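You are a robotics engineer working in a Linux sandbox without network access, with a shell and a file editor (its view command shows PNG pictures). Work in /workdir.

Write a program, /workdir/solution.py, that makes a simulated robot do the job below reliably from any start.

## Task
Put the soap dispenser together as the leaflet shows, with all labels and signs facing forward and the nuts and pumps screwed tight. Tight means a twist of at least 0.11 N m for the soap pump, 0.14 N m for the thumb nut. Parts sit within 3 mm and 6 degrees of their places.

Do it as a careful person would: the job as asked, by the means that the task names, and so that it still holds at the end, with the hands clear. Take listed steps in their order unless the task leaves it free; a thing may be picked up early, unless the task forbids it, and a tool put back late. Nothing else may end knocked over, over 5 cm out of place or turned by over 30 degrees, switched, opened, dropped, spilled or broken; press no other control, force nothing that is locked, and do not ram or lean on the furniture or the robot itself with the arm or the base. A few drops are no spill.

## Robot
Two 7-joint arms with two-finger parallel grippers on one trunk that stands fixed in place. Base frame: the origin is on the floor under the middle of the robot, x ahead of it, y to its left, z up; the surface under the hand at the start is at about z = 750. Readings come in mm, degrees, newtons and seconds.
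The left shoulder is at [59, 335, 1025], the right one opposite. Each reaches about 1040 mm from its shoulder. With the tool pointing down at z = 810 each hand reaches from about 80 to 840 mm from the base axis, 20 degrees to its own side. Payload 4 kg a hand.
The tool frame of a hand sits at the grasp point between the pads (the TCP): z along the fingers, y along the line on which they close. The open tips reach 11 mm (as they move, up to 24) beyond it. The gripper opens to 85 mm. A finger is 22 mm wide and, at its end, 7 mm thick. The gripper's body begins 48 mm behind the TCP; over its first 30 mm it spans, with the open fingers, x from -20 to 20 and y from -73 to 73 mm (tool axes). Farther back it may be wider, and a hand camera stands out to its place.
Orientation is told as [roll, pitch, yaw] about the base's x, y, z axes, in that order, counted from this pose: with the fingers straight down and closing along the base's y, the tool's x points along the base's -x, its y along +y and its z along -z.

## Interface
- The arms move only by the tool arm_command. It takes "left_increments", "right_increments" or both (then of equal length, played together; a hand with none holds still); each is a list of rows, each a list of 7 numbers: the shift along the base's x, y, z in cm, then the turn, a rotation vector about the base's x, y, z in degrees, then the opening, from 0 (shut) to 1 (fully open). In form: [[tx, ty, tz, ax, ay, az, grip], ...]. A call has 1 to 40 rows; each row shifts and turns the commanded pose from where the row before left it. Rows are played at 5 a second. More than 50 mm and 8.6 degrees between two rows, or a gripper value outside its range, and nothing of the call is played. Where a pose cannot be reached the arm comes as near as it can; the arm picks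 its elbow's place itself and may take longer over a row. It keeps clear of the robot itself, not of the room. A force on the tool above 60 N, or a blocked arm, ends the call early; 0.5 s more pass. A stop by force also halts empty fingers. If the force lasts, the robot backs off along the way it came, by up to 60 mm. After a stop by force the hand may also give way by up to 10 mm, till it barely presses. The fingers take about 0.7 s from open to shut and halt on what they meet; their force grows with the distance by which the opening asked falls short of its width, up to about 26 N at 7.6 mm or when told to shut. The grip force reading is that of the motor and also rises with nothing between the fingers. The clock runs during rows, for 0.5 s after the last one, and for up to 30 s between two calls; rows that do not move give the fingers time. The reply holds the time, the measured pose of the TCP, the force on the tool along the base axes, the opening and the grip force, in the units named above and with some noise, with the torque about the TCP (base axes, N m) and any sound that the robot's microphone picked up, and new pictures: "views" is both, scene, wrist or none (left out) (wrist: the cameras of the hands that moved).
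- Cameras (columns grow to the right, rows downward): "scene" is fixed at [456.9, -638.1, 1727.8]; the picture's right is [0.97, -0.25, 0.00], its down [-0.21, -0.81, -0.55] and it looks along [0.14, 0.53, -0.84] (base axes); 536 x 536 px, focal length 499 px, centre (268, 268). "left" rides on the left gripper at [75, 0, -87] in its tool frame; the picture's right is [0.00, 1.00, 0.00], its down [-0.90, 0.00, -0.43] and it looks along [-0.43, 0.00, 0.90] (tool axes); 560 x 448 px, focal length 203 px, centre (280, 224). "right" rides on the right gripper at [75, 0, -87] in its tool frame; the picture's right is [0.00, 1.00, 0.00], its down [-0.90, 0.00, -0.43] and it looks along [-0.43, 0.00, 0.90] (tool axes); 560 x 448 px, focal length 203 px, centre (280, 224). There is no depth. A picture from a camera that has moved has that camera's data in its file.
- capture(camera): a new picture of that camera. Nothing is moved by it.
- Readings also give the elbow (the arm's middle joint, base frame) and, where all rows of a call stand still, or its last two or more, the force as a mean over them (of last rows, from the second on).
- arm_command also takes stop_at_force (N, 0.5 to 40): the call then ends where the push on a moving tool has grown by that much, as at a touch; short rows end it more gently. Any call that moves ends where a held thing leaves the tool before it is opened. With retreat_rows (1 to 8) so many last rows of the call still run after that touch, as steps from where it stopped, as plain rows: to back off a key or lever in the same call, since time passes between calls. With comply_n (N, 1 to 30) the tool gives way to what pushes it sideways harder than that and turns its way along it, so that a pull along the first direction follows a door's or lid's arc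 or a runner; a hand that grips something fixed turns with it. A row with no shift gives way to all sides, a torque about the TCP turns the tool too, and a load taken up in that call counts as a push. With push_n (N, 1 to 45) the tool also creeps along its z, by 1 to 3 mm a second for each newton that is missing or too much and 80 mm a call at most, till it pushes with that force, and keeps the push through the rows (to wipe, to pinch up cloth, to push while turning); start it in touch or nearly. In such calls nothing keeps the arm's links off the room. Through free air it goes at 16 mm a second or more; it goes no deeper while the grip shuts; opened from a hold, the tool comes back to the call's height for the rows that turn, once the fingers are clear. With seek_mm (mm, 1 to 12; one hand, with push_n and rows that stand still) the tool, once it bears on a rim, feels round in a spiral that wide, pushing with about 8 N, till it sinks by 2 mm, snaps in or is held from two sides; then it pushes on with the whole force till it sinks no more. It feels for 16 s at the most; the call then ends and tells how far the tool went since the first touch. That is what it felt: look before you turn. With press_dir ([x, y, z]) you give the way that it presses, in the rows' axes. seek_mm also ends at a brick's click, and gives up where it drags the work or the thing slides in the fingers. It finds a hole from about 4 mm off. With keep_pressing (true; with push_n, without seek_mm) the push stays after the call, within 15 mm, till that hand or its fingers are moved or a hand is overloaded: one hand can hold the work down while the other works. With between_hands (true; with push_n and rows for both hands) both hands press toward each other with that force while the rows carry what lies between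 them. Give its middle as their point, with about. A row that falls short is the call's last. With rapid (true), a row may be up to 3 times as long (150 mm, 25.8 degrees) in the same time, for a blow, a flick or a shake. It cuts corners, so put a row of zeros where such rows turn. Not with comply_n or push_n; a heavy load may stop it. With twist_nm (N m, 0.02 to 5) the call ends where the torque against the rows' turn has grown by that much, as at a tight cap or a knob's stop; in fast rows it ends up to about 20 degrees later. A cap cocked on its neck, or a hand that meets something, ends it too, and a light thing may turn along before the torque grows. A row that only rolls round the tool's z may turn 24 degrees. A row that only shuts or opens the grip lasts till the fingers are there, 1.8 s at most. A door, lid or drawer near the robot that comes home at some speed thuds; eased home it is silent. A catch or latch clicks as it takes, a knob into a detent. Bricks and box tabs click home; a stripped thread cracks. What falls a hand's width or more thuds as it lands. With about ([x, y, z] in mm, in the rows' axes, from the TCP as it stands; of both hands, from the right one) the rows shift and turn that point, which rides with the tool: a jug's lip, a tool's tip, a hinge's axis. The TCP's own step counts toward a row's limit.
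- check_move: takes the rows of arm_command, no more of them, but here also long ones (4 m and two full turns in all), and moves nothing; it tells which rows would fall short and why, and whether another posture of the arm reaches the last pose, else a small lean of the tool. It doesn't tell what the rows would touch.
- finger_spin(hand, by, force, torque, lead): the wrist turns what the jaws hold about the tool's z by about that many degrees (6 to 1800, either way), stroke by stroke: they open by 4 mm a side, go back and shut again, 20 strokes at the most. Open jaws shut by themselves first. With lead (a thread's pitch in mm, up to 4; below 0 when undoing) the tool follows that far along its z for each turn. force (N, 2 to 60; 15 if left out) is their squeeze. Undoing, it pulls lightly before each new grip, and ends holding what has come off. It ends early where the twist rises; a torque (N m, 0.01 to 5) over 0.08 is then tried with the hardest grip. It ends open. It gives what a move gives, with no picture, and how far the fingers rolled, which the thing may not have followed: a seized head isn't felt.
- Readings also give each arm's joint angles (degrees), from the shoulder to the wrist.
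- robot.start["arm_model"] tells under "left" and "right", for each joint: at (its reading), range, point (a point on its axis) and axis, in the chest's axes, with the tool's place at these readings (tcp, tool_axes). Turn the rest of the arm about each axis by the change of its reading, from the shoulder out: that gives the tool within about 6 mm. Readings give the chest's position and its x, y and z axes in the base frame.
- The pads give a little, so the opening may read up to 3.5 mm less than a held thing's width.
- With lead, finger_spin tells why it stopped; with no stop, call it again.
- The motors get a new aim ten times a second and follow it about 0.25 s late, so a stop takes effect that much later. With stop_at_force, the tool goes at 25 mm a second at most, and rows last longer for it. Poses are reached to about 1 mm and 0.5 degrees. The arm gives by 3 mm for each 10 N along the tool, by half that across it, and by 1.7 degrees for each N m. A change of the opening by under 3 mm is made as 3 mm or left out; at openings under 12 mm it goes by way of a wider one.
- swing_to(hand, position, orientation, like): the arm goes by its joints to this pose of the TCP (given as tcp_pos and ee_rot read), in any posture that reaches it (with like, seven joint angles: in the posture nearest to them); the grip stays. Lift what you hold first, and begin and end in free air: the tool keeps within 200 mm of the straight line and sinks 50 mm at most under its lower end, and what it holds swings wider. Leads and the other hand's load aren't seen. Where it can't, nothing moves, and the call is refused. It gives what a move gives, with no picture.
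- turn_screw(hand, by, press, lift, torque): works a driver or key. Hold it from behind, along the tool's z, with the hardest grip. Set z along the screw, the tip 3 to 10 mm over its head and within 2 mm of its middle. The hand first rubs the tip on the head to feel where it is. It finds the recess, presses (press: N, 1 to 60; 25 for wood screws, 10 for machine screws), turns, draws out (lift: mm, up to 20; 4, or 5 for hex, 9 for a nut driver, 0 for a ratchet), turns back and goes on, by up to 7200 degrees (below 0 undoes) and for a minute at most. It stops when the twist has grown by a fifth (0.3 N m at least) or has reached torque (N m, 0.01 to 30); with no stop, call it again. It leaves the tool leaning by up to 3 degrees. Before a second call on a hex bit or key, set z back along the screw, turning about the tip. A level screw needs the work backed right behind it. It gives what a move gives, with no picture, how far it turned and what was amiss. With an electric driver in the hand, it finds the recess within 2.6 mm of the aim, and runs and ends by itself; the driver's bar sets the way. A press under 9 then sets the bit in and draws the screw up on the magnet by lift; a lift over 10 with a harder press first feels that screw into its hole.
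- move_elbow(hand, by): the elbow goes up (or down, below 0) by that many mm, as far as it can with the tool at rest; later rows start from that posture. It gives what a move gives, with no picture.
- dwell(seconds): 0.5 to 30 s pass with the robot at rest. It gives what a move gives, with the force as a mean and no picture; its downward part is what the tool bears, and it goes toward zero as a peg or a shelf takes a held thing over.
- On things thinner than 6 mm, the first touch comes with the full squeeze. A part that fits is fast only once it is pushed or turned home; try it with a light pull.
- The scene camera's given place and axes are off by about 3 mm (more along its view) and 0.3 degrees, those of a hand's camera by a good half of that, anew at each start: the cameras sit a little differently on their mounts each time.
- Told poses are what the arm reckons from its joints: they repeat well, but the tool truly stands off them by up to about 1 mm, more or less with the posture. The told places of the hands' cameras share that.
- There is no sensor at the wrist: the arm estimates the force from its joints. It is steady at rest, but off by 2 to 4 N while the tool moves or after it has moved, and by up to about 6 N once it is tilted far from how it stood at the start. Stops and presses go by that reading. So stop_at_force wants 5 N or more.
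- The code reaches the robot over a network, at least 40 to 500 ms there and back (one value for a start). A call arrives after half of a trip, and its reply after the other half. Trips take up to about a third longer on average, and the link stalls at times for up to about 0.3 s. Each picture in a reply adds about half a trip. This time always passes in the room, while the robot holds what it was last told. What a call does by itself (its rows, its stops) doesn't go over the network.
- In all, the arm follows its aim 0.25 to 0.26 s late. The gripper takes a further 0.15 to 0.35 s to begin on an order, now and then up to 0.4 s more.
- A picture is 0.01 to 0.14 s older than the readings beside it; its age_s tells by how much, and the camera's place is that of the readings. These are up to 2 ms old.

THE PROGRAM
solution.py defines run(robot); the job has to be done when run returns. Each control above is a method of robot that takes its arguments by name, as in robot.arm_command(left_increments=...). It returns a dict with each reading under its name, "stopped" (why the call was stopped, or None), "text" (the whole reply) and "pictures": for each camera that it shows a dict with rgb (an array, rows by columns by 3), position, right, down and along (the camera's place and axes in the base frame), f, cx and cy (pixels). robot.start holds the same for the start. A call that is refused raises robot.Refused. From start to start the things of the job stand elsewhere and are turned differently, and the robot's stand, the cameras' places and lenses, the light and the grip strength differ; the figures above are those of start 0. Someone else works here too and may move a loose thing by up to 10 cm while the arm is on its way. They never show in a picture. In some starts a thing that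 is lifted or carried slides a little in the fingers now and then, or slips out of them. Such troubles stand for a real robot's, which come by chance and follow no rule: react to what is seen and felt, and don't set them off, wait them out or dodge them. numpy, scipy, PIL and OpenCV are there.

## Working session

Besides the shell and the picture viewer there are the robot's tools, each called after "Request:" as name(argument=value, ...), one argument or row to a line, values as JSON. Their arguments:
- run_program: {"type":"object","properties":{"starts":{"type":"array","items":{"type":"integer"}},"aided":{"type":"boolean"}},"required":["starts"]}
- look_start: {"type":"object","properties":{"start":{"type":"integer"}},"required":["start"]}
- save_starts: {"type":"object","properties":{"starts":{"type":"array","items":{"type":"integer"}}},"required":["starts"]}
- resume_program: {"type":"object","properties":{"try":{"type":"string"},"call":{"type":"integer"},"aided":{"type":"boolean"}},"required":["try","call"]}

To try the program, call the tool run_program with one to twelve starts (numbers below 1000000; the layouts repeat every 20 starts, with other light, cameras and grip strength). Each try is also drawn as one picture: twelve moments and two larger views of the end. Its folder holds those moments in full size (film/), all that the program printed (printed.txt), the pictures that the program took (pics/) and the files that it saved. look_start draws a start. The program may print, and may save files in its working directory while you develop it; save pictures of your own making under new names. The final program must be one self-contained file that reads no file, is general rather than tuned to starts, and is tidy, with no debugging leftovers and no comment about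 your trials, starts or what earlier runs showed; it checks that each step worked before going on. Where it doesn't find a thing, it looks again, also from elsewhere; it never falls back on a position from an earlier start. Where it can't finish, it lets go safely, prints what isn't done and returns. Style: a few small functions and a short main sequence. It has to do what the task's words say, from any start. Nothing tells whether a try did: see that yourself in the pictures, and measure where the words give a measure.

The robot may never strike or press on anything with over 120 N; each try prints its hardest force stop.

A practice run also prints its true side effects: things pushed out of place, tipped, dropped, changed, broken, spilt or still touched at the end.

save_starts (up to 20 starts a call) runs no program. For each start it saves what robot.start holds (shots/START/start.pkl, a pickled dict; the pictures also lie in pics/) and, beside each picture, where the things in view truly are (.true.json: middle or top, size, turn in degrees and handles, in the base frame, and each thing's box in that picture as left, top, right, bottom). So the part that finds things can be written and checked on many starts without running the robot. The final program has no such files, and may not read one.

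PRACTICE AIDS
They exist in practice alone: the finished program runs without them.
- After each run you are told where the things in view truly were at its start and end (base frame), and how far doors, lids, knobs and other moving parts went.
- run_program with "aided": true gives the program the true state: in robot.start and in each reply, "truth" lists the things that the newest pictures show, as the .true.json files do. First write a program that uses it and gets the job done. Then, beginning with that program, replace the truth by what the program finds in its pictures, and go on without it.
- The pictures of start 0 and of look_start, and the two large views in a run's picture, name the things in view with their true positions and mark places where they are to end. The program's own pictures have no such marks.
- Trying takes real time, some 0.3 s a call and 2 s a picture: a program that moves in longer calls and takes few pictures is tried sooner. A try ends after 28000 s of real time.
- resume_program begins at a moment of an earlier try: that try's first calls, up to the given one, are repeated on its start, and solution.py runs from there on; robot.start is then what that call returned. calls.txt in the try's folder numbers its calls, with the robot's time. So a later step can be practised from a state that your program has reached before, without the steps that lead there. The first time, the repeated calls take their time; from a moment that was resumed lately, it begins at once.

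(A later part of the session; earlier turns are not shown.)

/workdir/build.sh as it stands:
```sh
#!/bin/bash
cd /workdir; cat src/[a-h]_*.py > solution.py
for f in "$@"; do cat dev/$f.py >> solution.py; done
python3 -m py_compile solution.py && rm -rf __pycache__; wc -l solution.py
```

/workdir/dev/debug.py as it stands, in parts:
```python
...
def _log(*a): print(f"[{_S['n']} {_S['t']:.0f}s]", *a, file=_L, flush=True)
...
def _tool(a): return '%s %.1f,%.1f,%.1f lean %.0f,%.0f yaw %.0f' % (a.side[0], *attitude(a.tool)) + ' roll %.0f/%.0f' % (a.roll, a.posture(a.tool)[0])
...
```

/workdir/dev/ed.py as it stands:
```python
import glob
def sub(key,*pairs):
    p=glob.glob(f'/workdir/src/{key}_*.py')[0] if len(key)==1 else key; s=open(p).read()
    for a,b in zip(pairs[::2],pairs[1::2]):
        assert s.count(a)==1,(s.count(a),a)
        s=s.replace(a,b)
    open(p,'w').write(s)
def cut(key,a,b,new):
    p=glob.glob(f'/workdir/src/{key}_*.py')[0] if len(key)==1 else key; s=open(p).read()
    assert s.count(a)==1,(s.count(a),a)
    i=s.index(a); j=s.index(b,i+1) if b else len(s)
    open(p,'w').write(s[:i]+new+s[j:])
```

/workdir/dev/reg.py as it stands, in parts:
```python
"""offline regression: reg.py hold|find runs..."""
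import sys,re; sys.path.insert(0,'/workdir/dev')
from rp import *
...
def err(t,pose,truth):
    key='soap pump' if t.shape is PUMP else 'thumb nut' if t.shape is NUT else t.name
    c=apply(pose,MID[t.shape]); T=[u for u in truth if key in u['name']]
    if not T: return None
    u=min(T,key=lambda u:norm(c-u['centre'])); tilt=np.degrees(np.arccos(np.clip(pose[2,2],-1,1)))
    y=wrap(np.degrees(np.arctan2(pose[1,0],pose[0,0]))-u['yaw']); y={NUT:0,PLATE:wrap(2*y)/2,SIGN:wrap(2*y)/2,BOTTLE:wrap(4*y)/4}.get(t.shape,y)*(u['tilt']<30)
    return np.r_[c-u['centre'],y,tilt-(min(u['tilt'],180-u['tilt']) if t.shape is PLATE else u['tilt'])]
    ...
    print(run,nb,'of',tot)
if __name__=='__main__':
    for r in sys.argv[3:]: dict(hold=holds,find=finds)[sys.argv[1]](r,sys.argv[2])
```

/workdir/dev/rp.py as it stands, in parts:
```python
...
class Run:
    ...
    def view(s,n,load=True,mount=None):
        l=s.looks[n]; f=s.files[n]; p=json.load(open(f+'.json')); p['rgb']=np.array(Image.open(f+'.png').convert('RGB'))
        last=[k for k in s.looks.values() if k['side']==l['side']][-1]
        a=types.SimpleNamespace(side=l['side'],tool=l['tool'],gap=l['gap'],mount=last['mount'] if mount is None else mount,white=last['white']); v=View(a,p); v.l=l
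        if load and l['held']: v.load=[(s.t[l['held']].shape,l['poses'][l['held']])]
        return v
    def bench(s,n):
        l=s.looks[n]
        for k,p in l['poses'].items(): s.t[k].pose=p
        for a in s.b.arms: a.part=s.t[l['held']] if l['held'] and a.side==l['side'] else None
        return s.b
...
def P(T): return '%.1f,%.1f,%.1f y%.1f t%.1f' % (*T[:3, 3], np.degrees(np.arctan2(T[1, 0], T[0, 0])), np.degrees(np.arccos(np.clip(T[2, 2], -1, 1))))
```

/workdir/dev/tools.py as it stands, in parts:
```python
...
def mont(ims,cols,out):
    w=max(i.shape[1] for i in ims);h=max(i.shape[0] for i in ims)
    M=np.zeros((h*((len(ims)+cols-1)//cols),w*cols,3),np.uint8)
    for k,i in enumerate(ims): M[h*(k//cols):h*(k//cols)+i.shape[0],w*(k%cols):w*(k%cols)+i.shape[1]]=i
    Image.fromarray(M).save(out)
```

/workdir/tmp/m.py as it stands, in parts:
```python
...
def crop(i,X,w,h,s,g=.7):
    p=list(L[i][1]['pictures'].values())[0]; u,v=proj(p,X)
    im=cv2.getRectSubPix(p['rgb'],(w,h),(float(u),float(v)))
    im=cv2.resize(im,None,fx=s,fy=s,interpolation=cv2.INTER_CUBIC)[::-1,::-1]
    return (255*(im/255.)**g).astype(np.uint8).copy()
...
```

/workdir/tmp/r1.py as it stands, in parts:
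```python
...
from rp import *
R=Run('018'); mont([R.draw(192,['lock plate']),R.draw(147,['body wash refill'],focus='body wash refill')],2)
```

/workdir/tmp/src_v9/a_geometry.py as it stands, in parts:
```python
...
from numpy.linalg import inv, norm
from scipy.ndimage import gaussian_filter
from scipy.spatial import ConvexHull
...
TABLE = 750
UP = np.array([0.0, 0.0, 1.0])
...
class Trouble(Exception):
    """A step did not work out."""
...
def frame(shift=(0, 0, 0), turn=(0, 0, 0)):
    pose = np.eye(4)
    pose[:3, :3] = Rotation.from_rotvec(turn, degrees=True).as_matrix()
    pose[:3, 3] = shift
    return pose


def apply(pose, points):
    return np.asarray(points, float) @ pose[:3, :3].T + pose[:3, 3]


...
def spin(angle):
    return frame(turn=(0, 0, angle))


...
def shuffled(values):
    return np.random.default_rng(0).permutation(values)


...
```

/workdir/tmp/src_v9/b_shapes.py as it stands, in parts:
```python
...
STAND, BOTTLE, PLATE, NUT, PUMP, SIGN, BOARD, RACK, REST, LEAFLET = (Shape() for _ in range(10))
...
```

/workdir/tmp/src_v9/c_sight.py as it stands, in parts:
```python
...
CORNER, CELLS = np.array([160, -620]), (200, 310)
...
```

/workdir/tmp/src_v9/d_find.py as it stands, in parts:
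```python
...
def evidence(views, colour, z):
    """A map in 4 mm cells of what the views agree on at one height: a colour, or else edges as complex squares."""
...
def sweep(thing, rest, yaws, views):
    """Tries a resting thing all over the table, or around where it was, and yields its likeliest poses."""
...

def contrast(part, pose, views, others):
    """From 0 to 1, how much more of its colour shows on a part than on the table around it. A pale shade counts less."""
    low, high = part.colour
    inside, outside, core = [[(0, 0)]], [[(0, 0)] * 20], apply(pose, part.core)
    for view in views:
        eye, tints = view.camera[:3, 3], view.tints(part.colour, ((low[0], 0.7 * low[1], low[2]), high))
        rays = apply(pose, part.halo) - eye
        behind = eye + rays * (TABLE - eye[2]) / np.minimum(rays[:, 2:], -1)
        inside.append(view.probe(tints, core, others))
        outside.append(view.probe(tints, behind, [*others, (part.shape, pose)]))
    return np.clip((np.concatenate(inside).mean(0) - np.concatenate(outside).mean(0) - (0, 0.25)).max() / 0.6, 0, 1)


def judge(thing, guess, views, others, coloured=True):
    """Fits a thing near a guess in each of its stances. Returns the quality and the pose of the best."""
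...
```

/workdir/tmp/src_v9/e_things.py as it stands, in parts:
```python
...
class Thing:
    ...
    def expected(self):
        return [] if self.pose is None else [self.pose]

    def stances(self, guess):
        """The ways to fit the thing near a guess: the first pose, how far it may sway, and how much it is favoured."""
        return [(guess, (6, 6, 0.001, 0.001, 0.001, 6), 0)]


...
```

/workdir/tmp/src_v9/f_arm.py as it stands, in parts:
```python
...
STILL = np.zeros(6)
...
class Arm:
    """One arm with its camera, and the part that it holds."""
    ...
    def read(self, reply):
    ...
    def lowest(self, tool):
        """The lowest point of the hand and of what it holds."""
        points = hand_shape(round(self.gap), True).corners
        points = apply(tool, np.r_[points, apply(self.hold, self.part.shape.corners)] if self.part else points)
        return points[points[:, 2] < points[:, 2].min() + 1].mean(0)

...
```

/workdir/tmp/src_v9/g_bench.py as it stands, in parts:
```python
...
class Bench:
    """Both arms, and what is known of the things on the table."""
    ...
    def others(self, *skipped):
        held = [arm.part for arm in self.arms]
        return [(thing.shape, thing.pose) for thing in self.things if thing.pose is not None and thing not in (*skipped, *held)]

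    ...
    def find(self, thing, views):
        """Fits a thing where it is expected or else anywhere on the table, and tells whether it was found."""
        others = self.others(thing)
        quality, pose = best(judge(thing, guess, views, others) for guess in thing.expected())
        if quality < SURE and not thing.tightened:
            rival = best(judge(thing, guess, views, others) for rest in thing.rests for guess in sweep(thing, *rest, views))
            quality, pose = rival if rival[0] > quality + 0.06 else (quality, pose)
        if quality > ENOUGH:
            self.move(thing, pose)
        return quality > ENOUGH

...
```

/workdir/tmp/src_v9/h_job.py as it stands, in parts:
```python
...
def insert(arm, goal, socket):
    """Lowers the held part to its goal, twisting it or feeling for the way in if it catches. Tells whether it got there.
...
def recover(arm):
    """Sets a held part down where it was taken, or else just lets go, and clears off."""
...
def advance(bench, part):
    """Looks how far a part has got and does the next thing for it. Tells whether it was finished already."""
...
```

```bash
cd /workdir && cat > tmp/t1.py <<'E'
import sys,time; sys.path.insert(0,'/workdir/dev')
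from reg import *
from scipy.ndimage import map_coordinates
def tumble(part, views):
    volume = np.dstack([evidence(views, part.colour, TABLE + z) for z in range(0, 220, 4)])[64:-64,64:-64]
    random, body = np.random.default_rng(0), np.r_[part.core, part.halo] - part.middle
    middles = random.normal(np.unravel_index(gaussian_filter(volume, 4).argmax(), volume.shape), 4, (2000, 3))
    turns = Rotation.random(2000, random)
    for spread in np.geomspace(3, 0.2, 10):
        middles, turns = random.normal(middles, spread), Rotation.from_rotvec(random.normal(0, spread / 12, (2000, 3))) * turns
        tints = map_coordinates(volume, (middles[:, None] + body @ turns.inv().as_matrix() / 4).T, order=1)
        score=tints[60:].mean(0) - tints[:60].mean(0)
        fittest = np.argsort(score)[:100].repeat(20)
        middles, turns = middles[fittest], turns[fittest]
    pose=frame(np.r_[CORNER, TABLE] + 4 * middles[0], turns[0].as_rotvec(degrees=True)) @ frame(np.negative(part.middle))
    return -score.min(),pose
if __name__=='__main__':
    R=Run('061_start107'); t=R.t['body wash refill']
    for L in [150,152,154,158,160,162],[184,186],[216,218],[206,208,210],[164,166]:
        b=R.bench(L[-1]); V=[R.view(n) for n in L]; t.pose=None; t.origin=frame(); t0=time.time()
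        s,p=tumble(t,V); truth=R.looks[L[0]]['truth']; print(L,'%.2f'%s,P(p),err(t,p,truth),'%.1fs'%(time.time()-t0))
        for a in 0,30,60:
            q,p2=judge(t,p@spin(a),V,b.others(t)); print('    ',a,'%.2f'%q,err(t,p2,truth))
E
OMP_NUM_THREADS=1 python3 tmp/t1.py
```

```text
[150, 152, 154, 158, 160, 162] 0.49 389.9,21.9,891.1 y126.9 t178.5 [ -0.7   0.6 -27.4  18.9 178.5] 4.6s
     0 0.72 [  0.6   0.1 -28.8   0.4 179.9]
     30 0.79 [  0.6   0.  -28.9   0.2 180. ]
     60 0.47 [ -1.8   0.4 -25.5  41.8 180. ]
[184, 186] 0.43 392.7,22.6,883.9 y14.9 t176.9 [  3.    4.2 -34.5  -3.1 176.9] 2.4s
     0 0.91 [  0.5   1.  -33.5  -0.2 180. ]
     30 0.46 [  2.8   1.5 -33.5 -17.3 180. ]
     60 0.51 [  1.4   4.7 -33.5  17.2 180. ]
[216, 218] 0.44 385.8,21.8,890.4 y-172.9 t177.6 [ -0.6   0.8 -28.1 -10.9 177.6] 2.4s
     0 0.85 [  0.3  -0.4 -29.6  -0.4 180. ]
     30 0.43 [ -0.6   0.6 -25.5 -40.5 180. ]
     60 0.47 [ -1.4   2.8 -25.5  20.7 180. ]
[206, 208, 210] 0.49 405.2,30.5,868.9 y64.2 t50.6 [-32.2 -11.   60.7 -43.8  50.6] 3.0s
     0 0.22 [-32.3 -12.   61.5 -44.9  51.5]
     30 0.22 [-33.7 -11.   60.9 -16.3  50.6]
     60 0.19 [-33.  -10.5  62.9   4.6  52. ]
[164, 166] 0.06 646.2,-256.3,817.4 y101.1 t120.3 [ 270.  -221.5  -67.7   -6.9  120.3] 2.3s
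     0 0.03 [ 270.2 -219.7  -67.7   -4.3  120.3]
     30 0.02 [ 268.9 -219.8  -68.2   29.9  120.2]
     60 0.03 [ 265.9 -217.7  -67.9  -10.9  119.2]
```

```bash
cd /workdir && python3 - <<'E'
import sys; sys.path.insert(0,'dev')
from ed import *
sub('a','import gaussian_filter','import gaussian_filter, map_coordinates')
sub('d','''def contrast(''','''def tumble(part, views):
    """Finds a part in any attitude but head down, by breeding random poses on how its colour fills them."""
    volume = np.dstack([evidence(views, part.colour, TABLE + z)[64:-64, 64:-64] for z in range(0, 220, 4)])
    random, body = np.random.default_rng(0), np.r_[part.core, part.halo] - part.middle
    cells = random.normal(np.unravel_index(gaussian_filter(volume, 4).argmax(), volume.shape), 4, (2000, 3))
    turns = Rotation.random(2000, random)
    for spread in np.geomspace(3, 0.2, 10):
        cells, turns = random.normal(cells, spread), Rotation.from_rotvec(random.normal(0, spread / 12, (2000, 3))) * turns
        tints = map_coordinates(volume, (cells[:, None] + body @ turns.inv().as_matrix() / 4).T, order=1)
        misfit = tints[len(part.core):].mean(0) - tints[:len(part.core)].mean(0) + (turns.apply(UP)[:, 2] < -0.5)
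        fittest = np.argsort(misfit)[:100].repeat(20)
        cells, turns = cells[fittest], turns[fittest]
    return frame(np.r_[CORNER, TABLE] + 4 * cells[0], turns[0].as_rotvec(degrees=True)) @ frame(np.negative(part.middle))


def contrast(''')
sub('e','''        return [] if self.pose is None else [self.pose]
''','''        return [] if self.pose is None else [self.pose]

    def guesses(self, views):
        return [guess for rest in self.rests for guess in sweep(self, *rest, views)]
''','''    def stances(self, guess):
        """A lying bottle may rest''','''    def guesses(self, views):
        """A fallen bottle may stand or lean on anything. By its colour alone its ends are easily mistaken."""
        pose = tumble(self, views)
        ends = (end for end in (pose, pose @ frame((0, 0, 105), (180, 0, 0))) if end[2, 2] > -0.5)
        return super().guesses(views) + [end @ spin(angle) for end in ends for angle in (0, 22, 45, 67)]

    def stances(self, guess):
        """A lying bottle may rest''')
sub('g','for rest in thing.rests for guess in sweep(thing, *rest, views))','for guess in thing.guesses(views))')
E
cat > tmp/t2.py <<'E'
import sys,time; sys.path.insert(0,'/workdir/dev')
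from reg import *
R=Run('061_start107'); t=R.t['body wash refill']
for L in [150,152,154,158,160,162],[184,186],[216,218],[206,208,210],[206,208],[202,204],[164,166]:
    b=R.bench(L[-1]); V=[R.view(n) for n in L]; t.pose=None; t.origin=frame(); t0=time.time()
    p=tumble(t,V); truth=R.looks[L[0]]['truth']; ok=b.find(t,V)
    print(L,err(t,p,truth),ok,ok and (err(t,t.pose,truth),'%.2f'%judge(t,t.pose,V,b.others(t))[0]),'%.1fs'%(time.time()-t0))
E
OMP_NUM_THREADS=1 python3 tmp/t2.py
```

```text
[150, 152, 154, 158, 160, 162] [ 3.1 -0.4 49.1  8.8 11.1] False False 16.0s
[184, 186] [ -0.5   3.  -40.6  44.5  26.7] True (array([  0.7,   1.5, -38.8,  -1.4,   0. ]), '0.46') 8.1s
[216, 218] [-13.3   0.8  51.7  28.6  14.8] True (array([ -4.6, -16.3, -21.5, -12.4,   0. ]), '0.48') 7.8s
[206, 208, 210] [-32.1 -12.   63.4  38.4  49.6] False False 10.3s
[206, 208] [ 8.2 14.4 60.  15.3 38.1] True (array([ -0.3,  -0.9, -28.3,   0.5,   0. ]), '0.46') 7.7s
[202, 204] [ -2.2 325.1 -99.4  22.1 108.6] True (array([ -4.6, -16.3, -21.5, -12.4,   0. ]), '0.88') 1.4s
[164, 166] [ 271.3 -220.3  -68.3   -7.1   41.4] False False 5.7s
```

```bash
cd /workdir && cat > tmp/t3.py <<'E'
import sys,time; sys.path.insert(0,'/workdir/dev')
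from reg import *
R=Run('061_start107'); t=R.t['body wash refill']; ims=[];ms=[]
T=frame((389,22,783.5))@spin(108)
for n in [150,152,154,158,184,208]:
    v=R.view(n); F=apply(T,t.shape.cloud); ims.append(crop(v,F,(230,300),15,.8,False,None,str(n)))
    v2=types.SimpleNamespace(pixels=v.pixels,rgb=np.repeat(v.tints(t.colour),3,2).astype(np.float32)); ms.append(crop(v2,F,(230,300),15,1,False,None,str(n)))
mont(ims+ms,6)
E
OMP_NUM_THREADS=1 python3 tmp/t3.py
```

```text
(no output)
```

View /workdir/tmp/a.png

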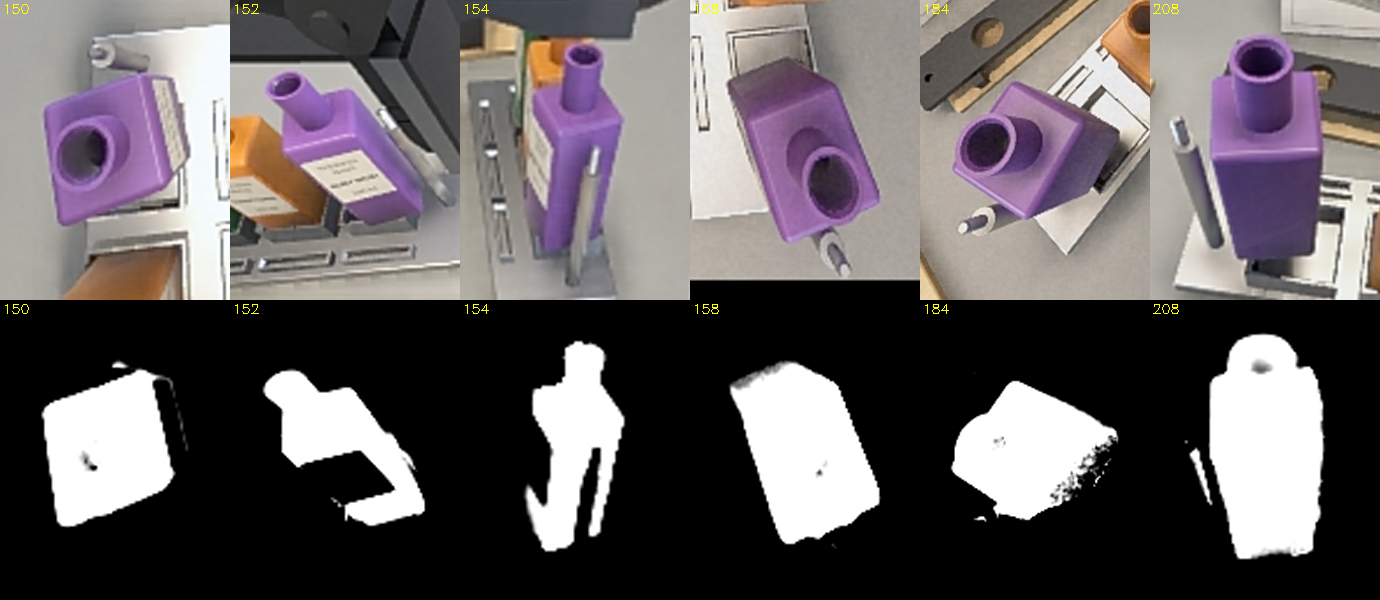

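```bash
cd /workdir && cat > tmp/t4.py <<'E'
import sys,time; sys.path.insert(0,'/workdir/dev')
from reg import *
def vol(part,views): return np.dstack([evidence(views, part.colour, TABLE + z)[64:-64, 64:-64] for z in range(0, 220, 4)])
def tumble(part, volume, power, halo, N=1500):
    volume=volume**power
    random = np.random.default_rng(0); core=shuffled(part.shape.cloud)[:120]; core=core*(.9,.9,1); body=np.r_[core,part.halo]-part.middle
    cells = random.normal(np.unravel_index(gaussian_filter(volume, 4).argmax(), volume.shape), 4, (N, 3))
    turns = Rotation.random(N, random)
    for spread in np.geomspace(3, 0.2, 10):
        cells, turns = random.normal(cells, spread), Rotation.from_rotvec(random.normal(0, spread / 12, (N, 3))) * turns
        tints = map_coordinates(volume, (cells[:, None] + body @ turns.inv().as_matrix() / 4).T, order=1)
        misfit = halo*tints[len(core):].mean(0) - tints[:len(core)].mean(0) + (turns.apply(UP)[:, 2] < -0.5)
        fittest = np.argsort(misfit)[:N//20].repeat(20)
        cells, turns = cells[fittest], turns[fittest]
    return frame(np.r_[CORNER, TABLE] + 4 * cells[0], turns[0].as_rotvec(degrees=True)) @ frame(np.negative(part.middle))
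R=Run('061_start107'); t=R.t['body wash refill']
for L in [150,152,154,158,160,162],[184,186],[216,218],[206,208,210]:
    b=R.bench(L[-1]); V=[R.view(n) for n in L]; v=vol(t,V); truth=R.looks[L[0]]['truth']
    for power,halo in (1,0),(1,1),(3,0),(3,.5),(3,1): print(L,power,halo,err(t,tumble(t,v,power,halo),truth))
E
OMP_NUM_THREADS=1 python3 tmp/t4.py
```

```text
[150, 152, 154, 158, 160, 162] 1 0 [-4.4 -0.9 -9.1  2.1 14.1]
[150, 152, 154, 158, 160, 162] 1 1 [-0.3 -0.9 -0.2  5.1  1.8]
[150, 152, 154, 158, 160, 162] 3 0 [ -3.2  -0.2 -12.6   1.8  16. ]
[150, 152, 154, 158, 160, 162] 3 0.5 [-3.4  0.2 -9.9  4.8 15.4]
[150, 152, 154, 158, 160, 162] 3 1 [-2.6 -0.3 -5.4  8.8 13.1]
[184, 186] 1 0 [  2.    8.4 -36.7  -4.   26.6]
[184, 186] 1 1 [ -4.4   1.6 -38.5 -41.8  17.2]
[184, 186] 3 0 [  1.2   6.5 -37.2   3.   25.8]
[184, 186] 3 0.5 [  0.2   8.8 -38.4  10.5  27.1]
[184, 186] 3 1 [  0.9   8.4 -37.7  27.4  28.2]
[216, 218] 1 0 [ 4.5 -3.1 -4.8 -3.8 13.3]
[216, 218] 1 1 [1.9 0.1 4.2 0.7 5.4]
[216, 218] 3 0 [  5.4  -1.9 -11.4  -2.6  11.9]
[216, 218] 3 0.5 [ 4.   0.7 -3.7  2.7 10.6]
[216, 218] 3 1 [ 3.5  0.6 -2.8  0.7  9.2]
[206, 208, 210] 1 0 [-0.5 -1.7 -5.1  4.5  0.8]
[206, 208, 210] 1 1 [-0.1  0.3  2.1 -2.   0.7]
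[206, 208, 210] 3 0 [ 0.2 -1.7 -9.3  7.9  2.4]
[206, 208, 210] 3 0.5 [-0.9 -1.8 -5.2  4.5  0.2]
[206, 208, 210] 3 1 [-1.5 -1.4 -4.9  4.5  1. ]
```

```bash
cd /workdir && python3 - <<'E'
import sys; sys.path.insert(0,'dev')
from ed import *
cut('d','def tumble(','def contrast(','''def tumble(part, views):
    """Finds a part in any attitude but head down, by breeding random poses on how its colour fills them."""
    volume = np.dstack([evidence(views, part.colour, TABLE + z)[64:-64, 64:-64] for z in range(0, 220, 4)])
    body = np.r_[shuffled(part.shape.cloud)[:120] * (0.9, 0.9, 1), part.halo] - part.middle
    random = np.random.default_rng(0)
    cells = random.normal(np.unravel_index(gaussian_filter(volume, 4).argmax(), volume.shape), 4, (1500, 3))
    turns = Rotation.random(len(cells), random)
    for spread in np.geomspace(3, 0.2, 10):
        cells, turns = random.normal(cells, spread), Rotation.from_rotvec(random.normal(0, spread / 12, cells.shape)) * turns
        tints = map_coordinates(volume, (cells[:, None] + body @ turns.inv().as_matrix() / 4).T, order=1)
        fittest = np.argsort(tints[120:].mean(0) - tints[:120].mean(0) + (turns.apply(UP)[:, 2] < -0.5))[:75].repeat(20)
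        cells, turns = cells[fittest], turns[fittest]
    return frame(np.r_[CORNER, TABLE] + 4 * cells[0], turns[0].as_rotvec(degrees=True)) @ frame(np.negative(part.middle))


''')
E
OMP_NUM_THREADS=1 python3 tmp/t2.py
cat > dev/bdrop.py <<'E'

# ================================================================ BOTTLE DROP EXPERIMENT
_D = dict(count={}, rng=None)
_play = Arm.play
def _dropping(arm, rows, **options):
    _D['rng'] = rng = _D['rng'] or np.random.default_rng(int(abs(arm.robot.start['left_tcp_pos'][0] * 10)) + _SEED)
    part = arm.part
    if part and type(part).__name__ in _KINDS and _D['count'].get(part.name, 0) < _MAX and arm.lowest(arm.tool)[2] > 900 and 8 < len(rows) <= 40 and not options:
        _D['count'][part.name] = _D['count'].get(part.name, 0) + 1
        k = int(len(rows) * rng.random() ** 0.5) - 2; k = max(k, 0)
        rows = (list(rows) + [STILL] * 6)[:min(k + 5, 40)]
        batch = [np.r_[row[:3] / 10, row[3:], (min(arm.gap + 10, 85) if i >= k else 0) / 85].tolist() for i, row in enumerate(rows)]
        part.pose, arm.part = None, None
        arm.read(arm.robot.arm_command(**{f"{arm.side}_increments": batch})); arm.aim = arm.tool
        _log('DROP', part.name, k, len(rows), _tool(arm))
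        raise Trouble('it slipped out of the fingers')
    return _play(arm, rows, **options)
Arm.play = _dropping
_SEED, _KINDS, _MAX = 0, ['Bottle'], 2
Bench.search = lambda b, p: None
def assemble(bench):
    left = []
    for part in bench.parts[:3]:
        while True:
            n = _D['count'].get(part.name, 0); done = False; troubles = 0
            for _ in range(5):
                try:
                    for arm in bench.arms: recover(arm)
                    if done := advance(bench, part): break
                except Trouble as trouble:
                    print(part.name, trouble); troubles += 1
                    if _D['count'].get(part.name, 0) > n or 'nowhere' in str(trouble) or troubles == 3: break
            if _D['count'].get(part.name, 0) == n: break
        _log('===== RESULT', part.name, done)
        if not done: left.append(part)
    return left
E
./build.sh debug bdrop
```

```text
[150, 152, 154, 158, 160, 162] [-0.3 -0.9 -0.2  5.1  1.8] True (array([0.5, 0.2, 1.1, 0.2, 0. ]), '0.81') 21.6s
[184, 186] [ -4.4   1.6 -38.5 -41.8  17.2] True (array([ -0.5,  -1.2, -38.7,   4.7,   0. ]), '0.47') 9.5s
[216, 218] [1.9 0.1 4.2 0.7 5.4] True (array([ 0.2, -0.3,  0.9, -0.4,  0. ]), '0.85') 9.9s
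[206, 208, 210] [-0.1  0.3  2.1 -2.   0.7] True (array([ 0.3, -0.4,  0.9,  1.3,  0. ]), '0.85') 12.5s
[206, 208] [-9.8 -4.6  8.   3.3 13.6] True (array([-9.5, -7. ,  4.4,  4. , 13. ]), '0.50') 11.1s
[202, 204] [ -75.4  340.7 -113.4  -18.2   44.3] True (array([ -4.6, -16.3, -21.5, -12.4,   0. ]), '0.88') 2.7s
[164, 166] [ 269.9 -163.2 -124.3   34.6   30.3] False False 9.7s
1539 solution.py
```

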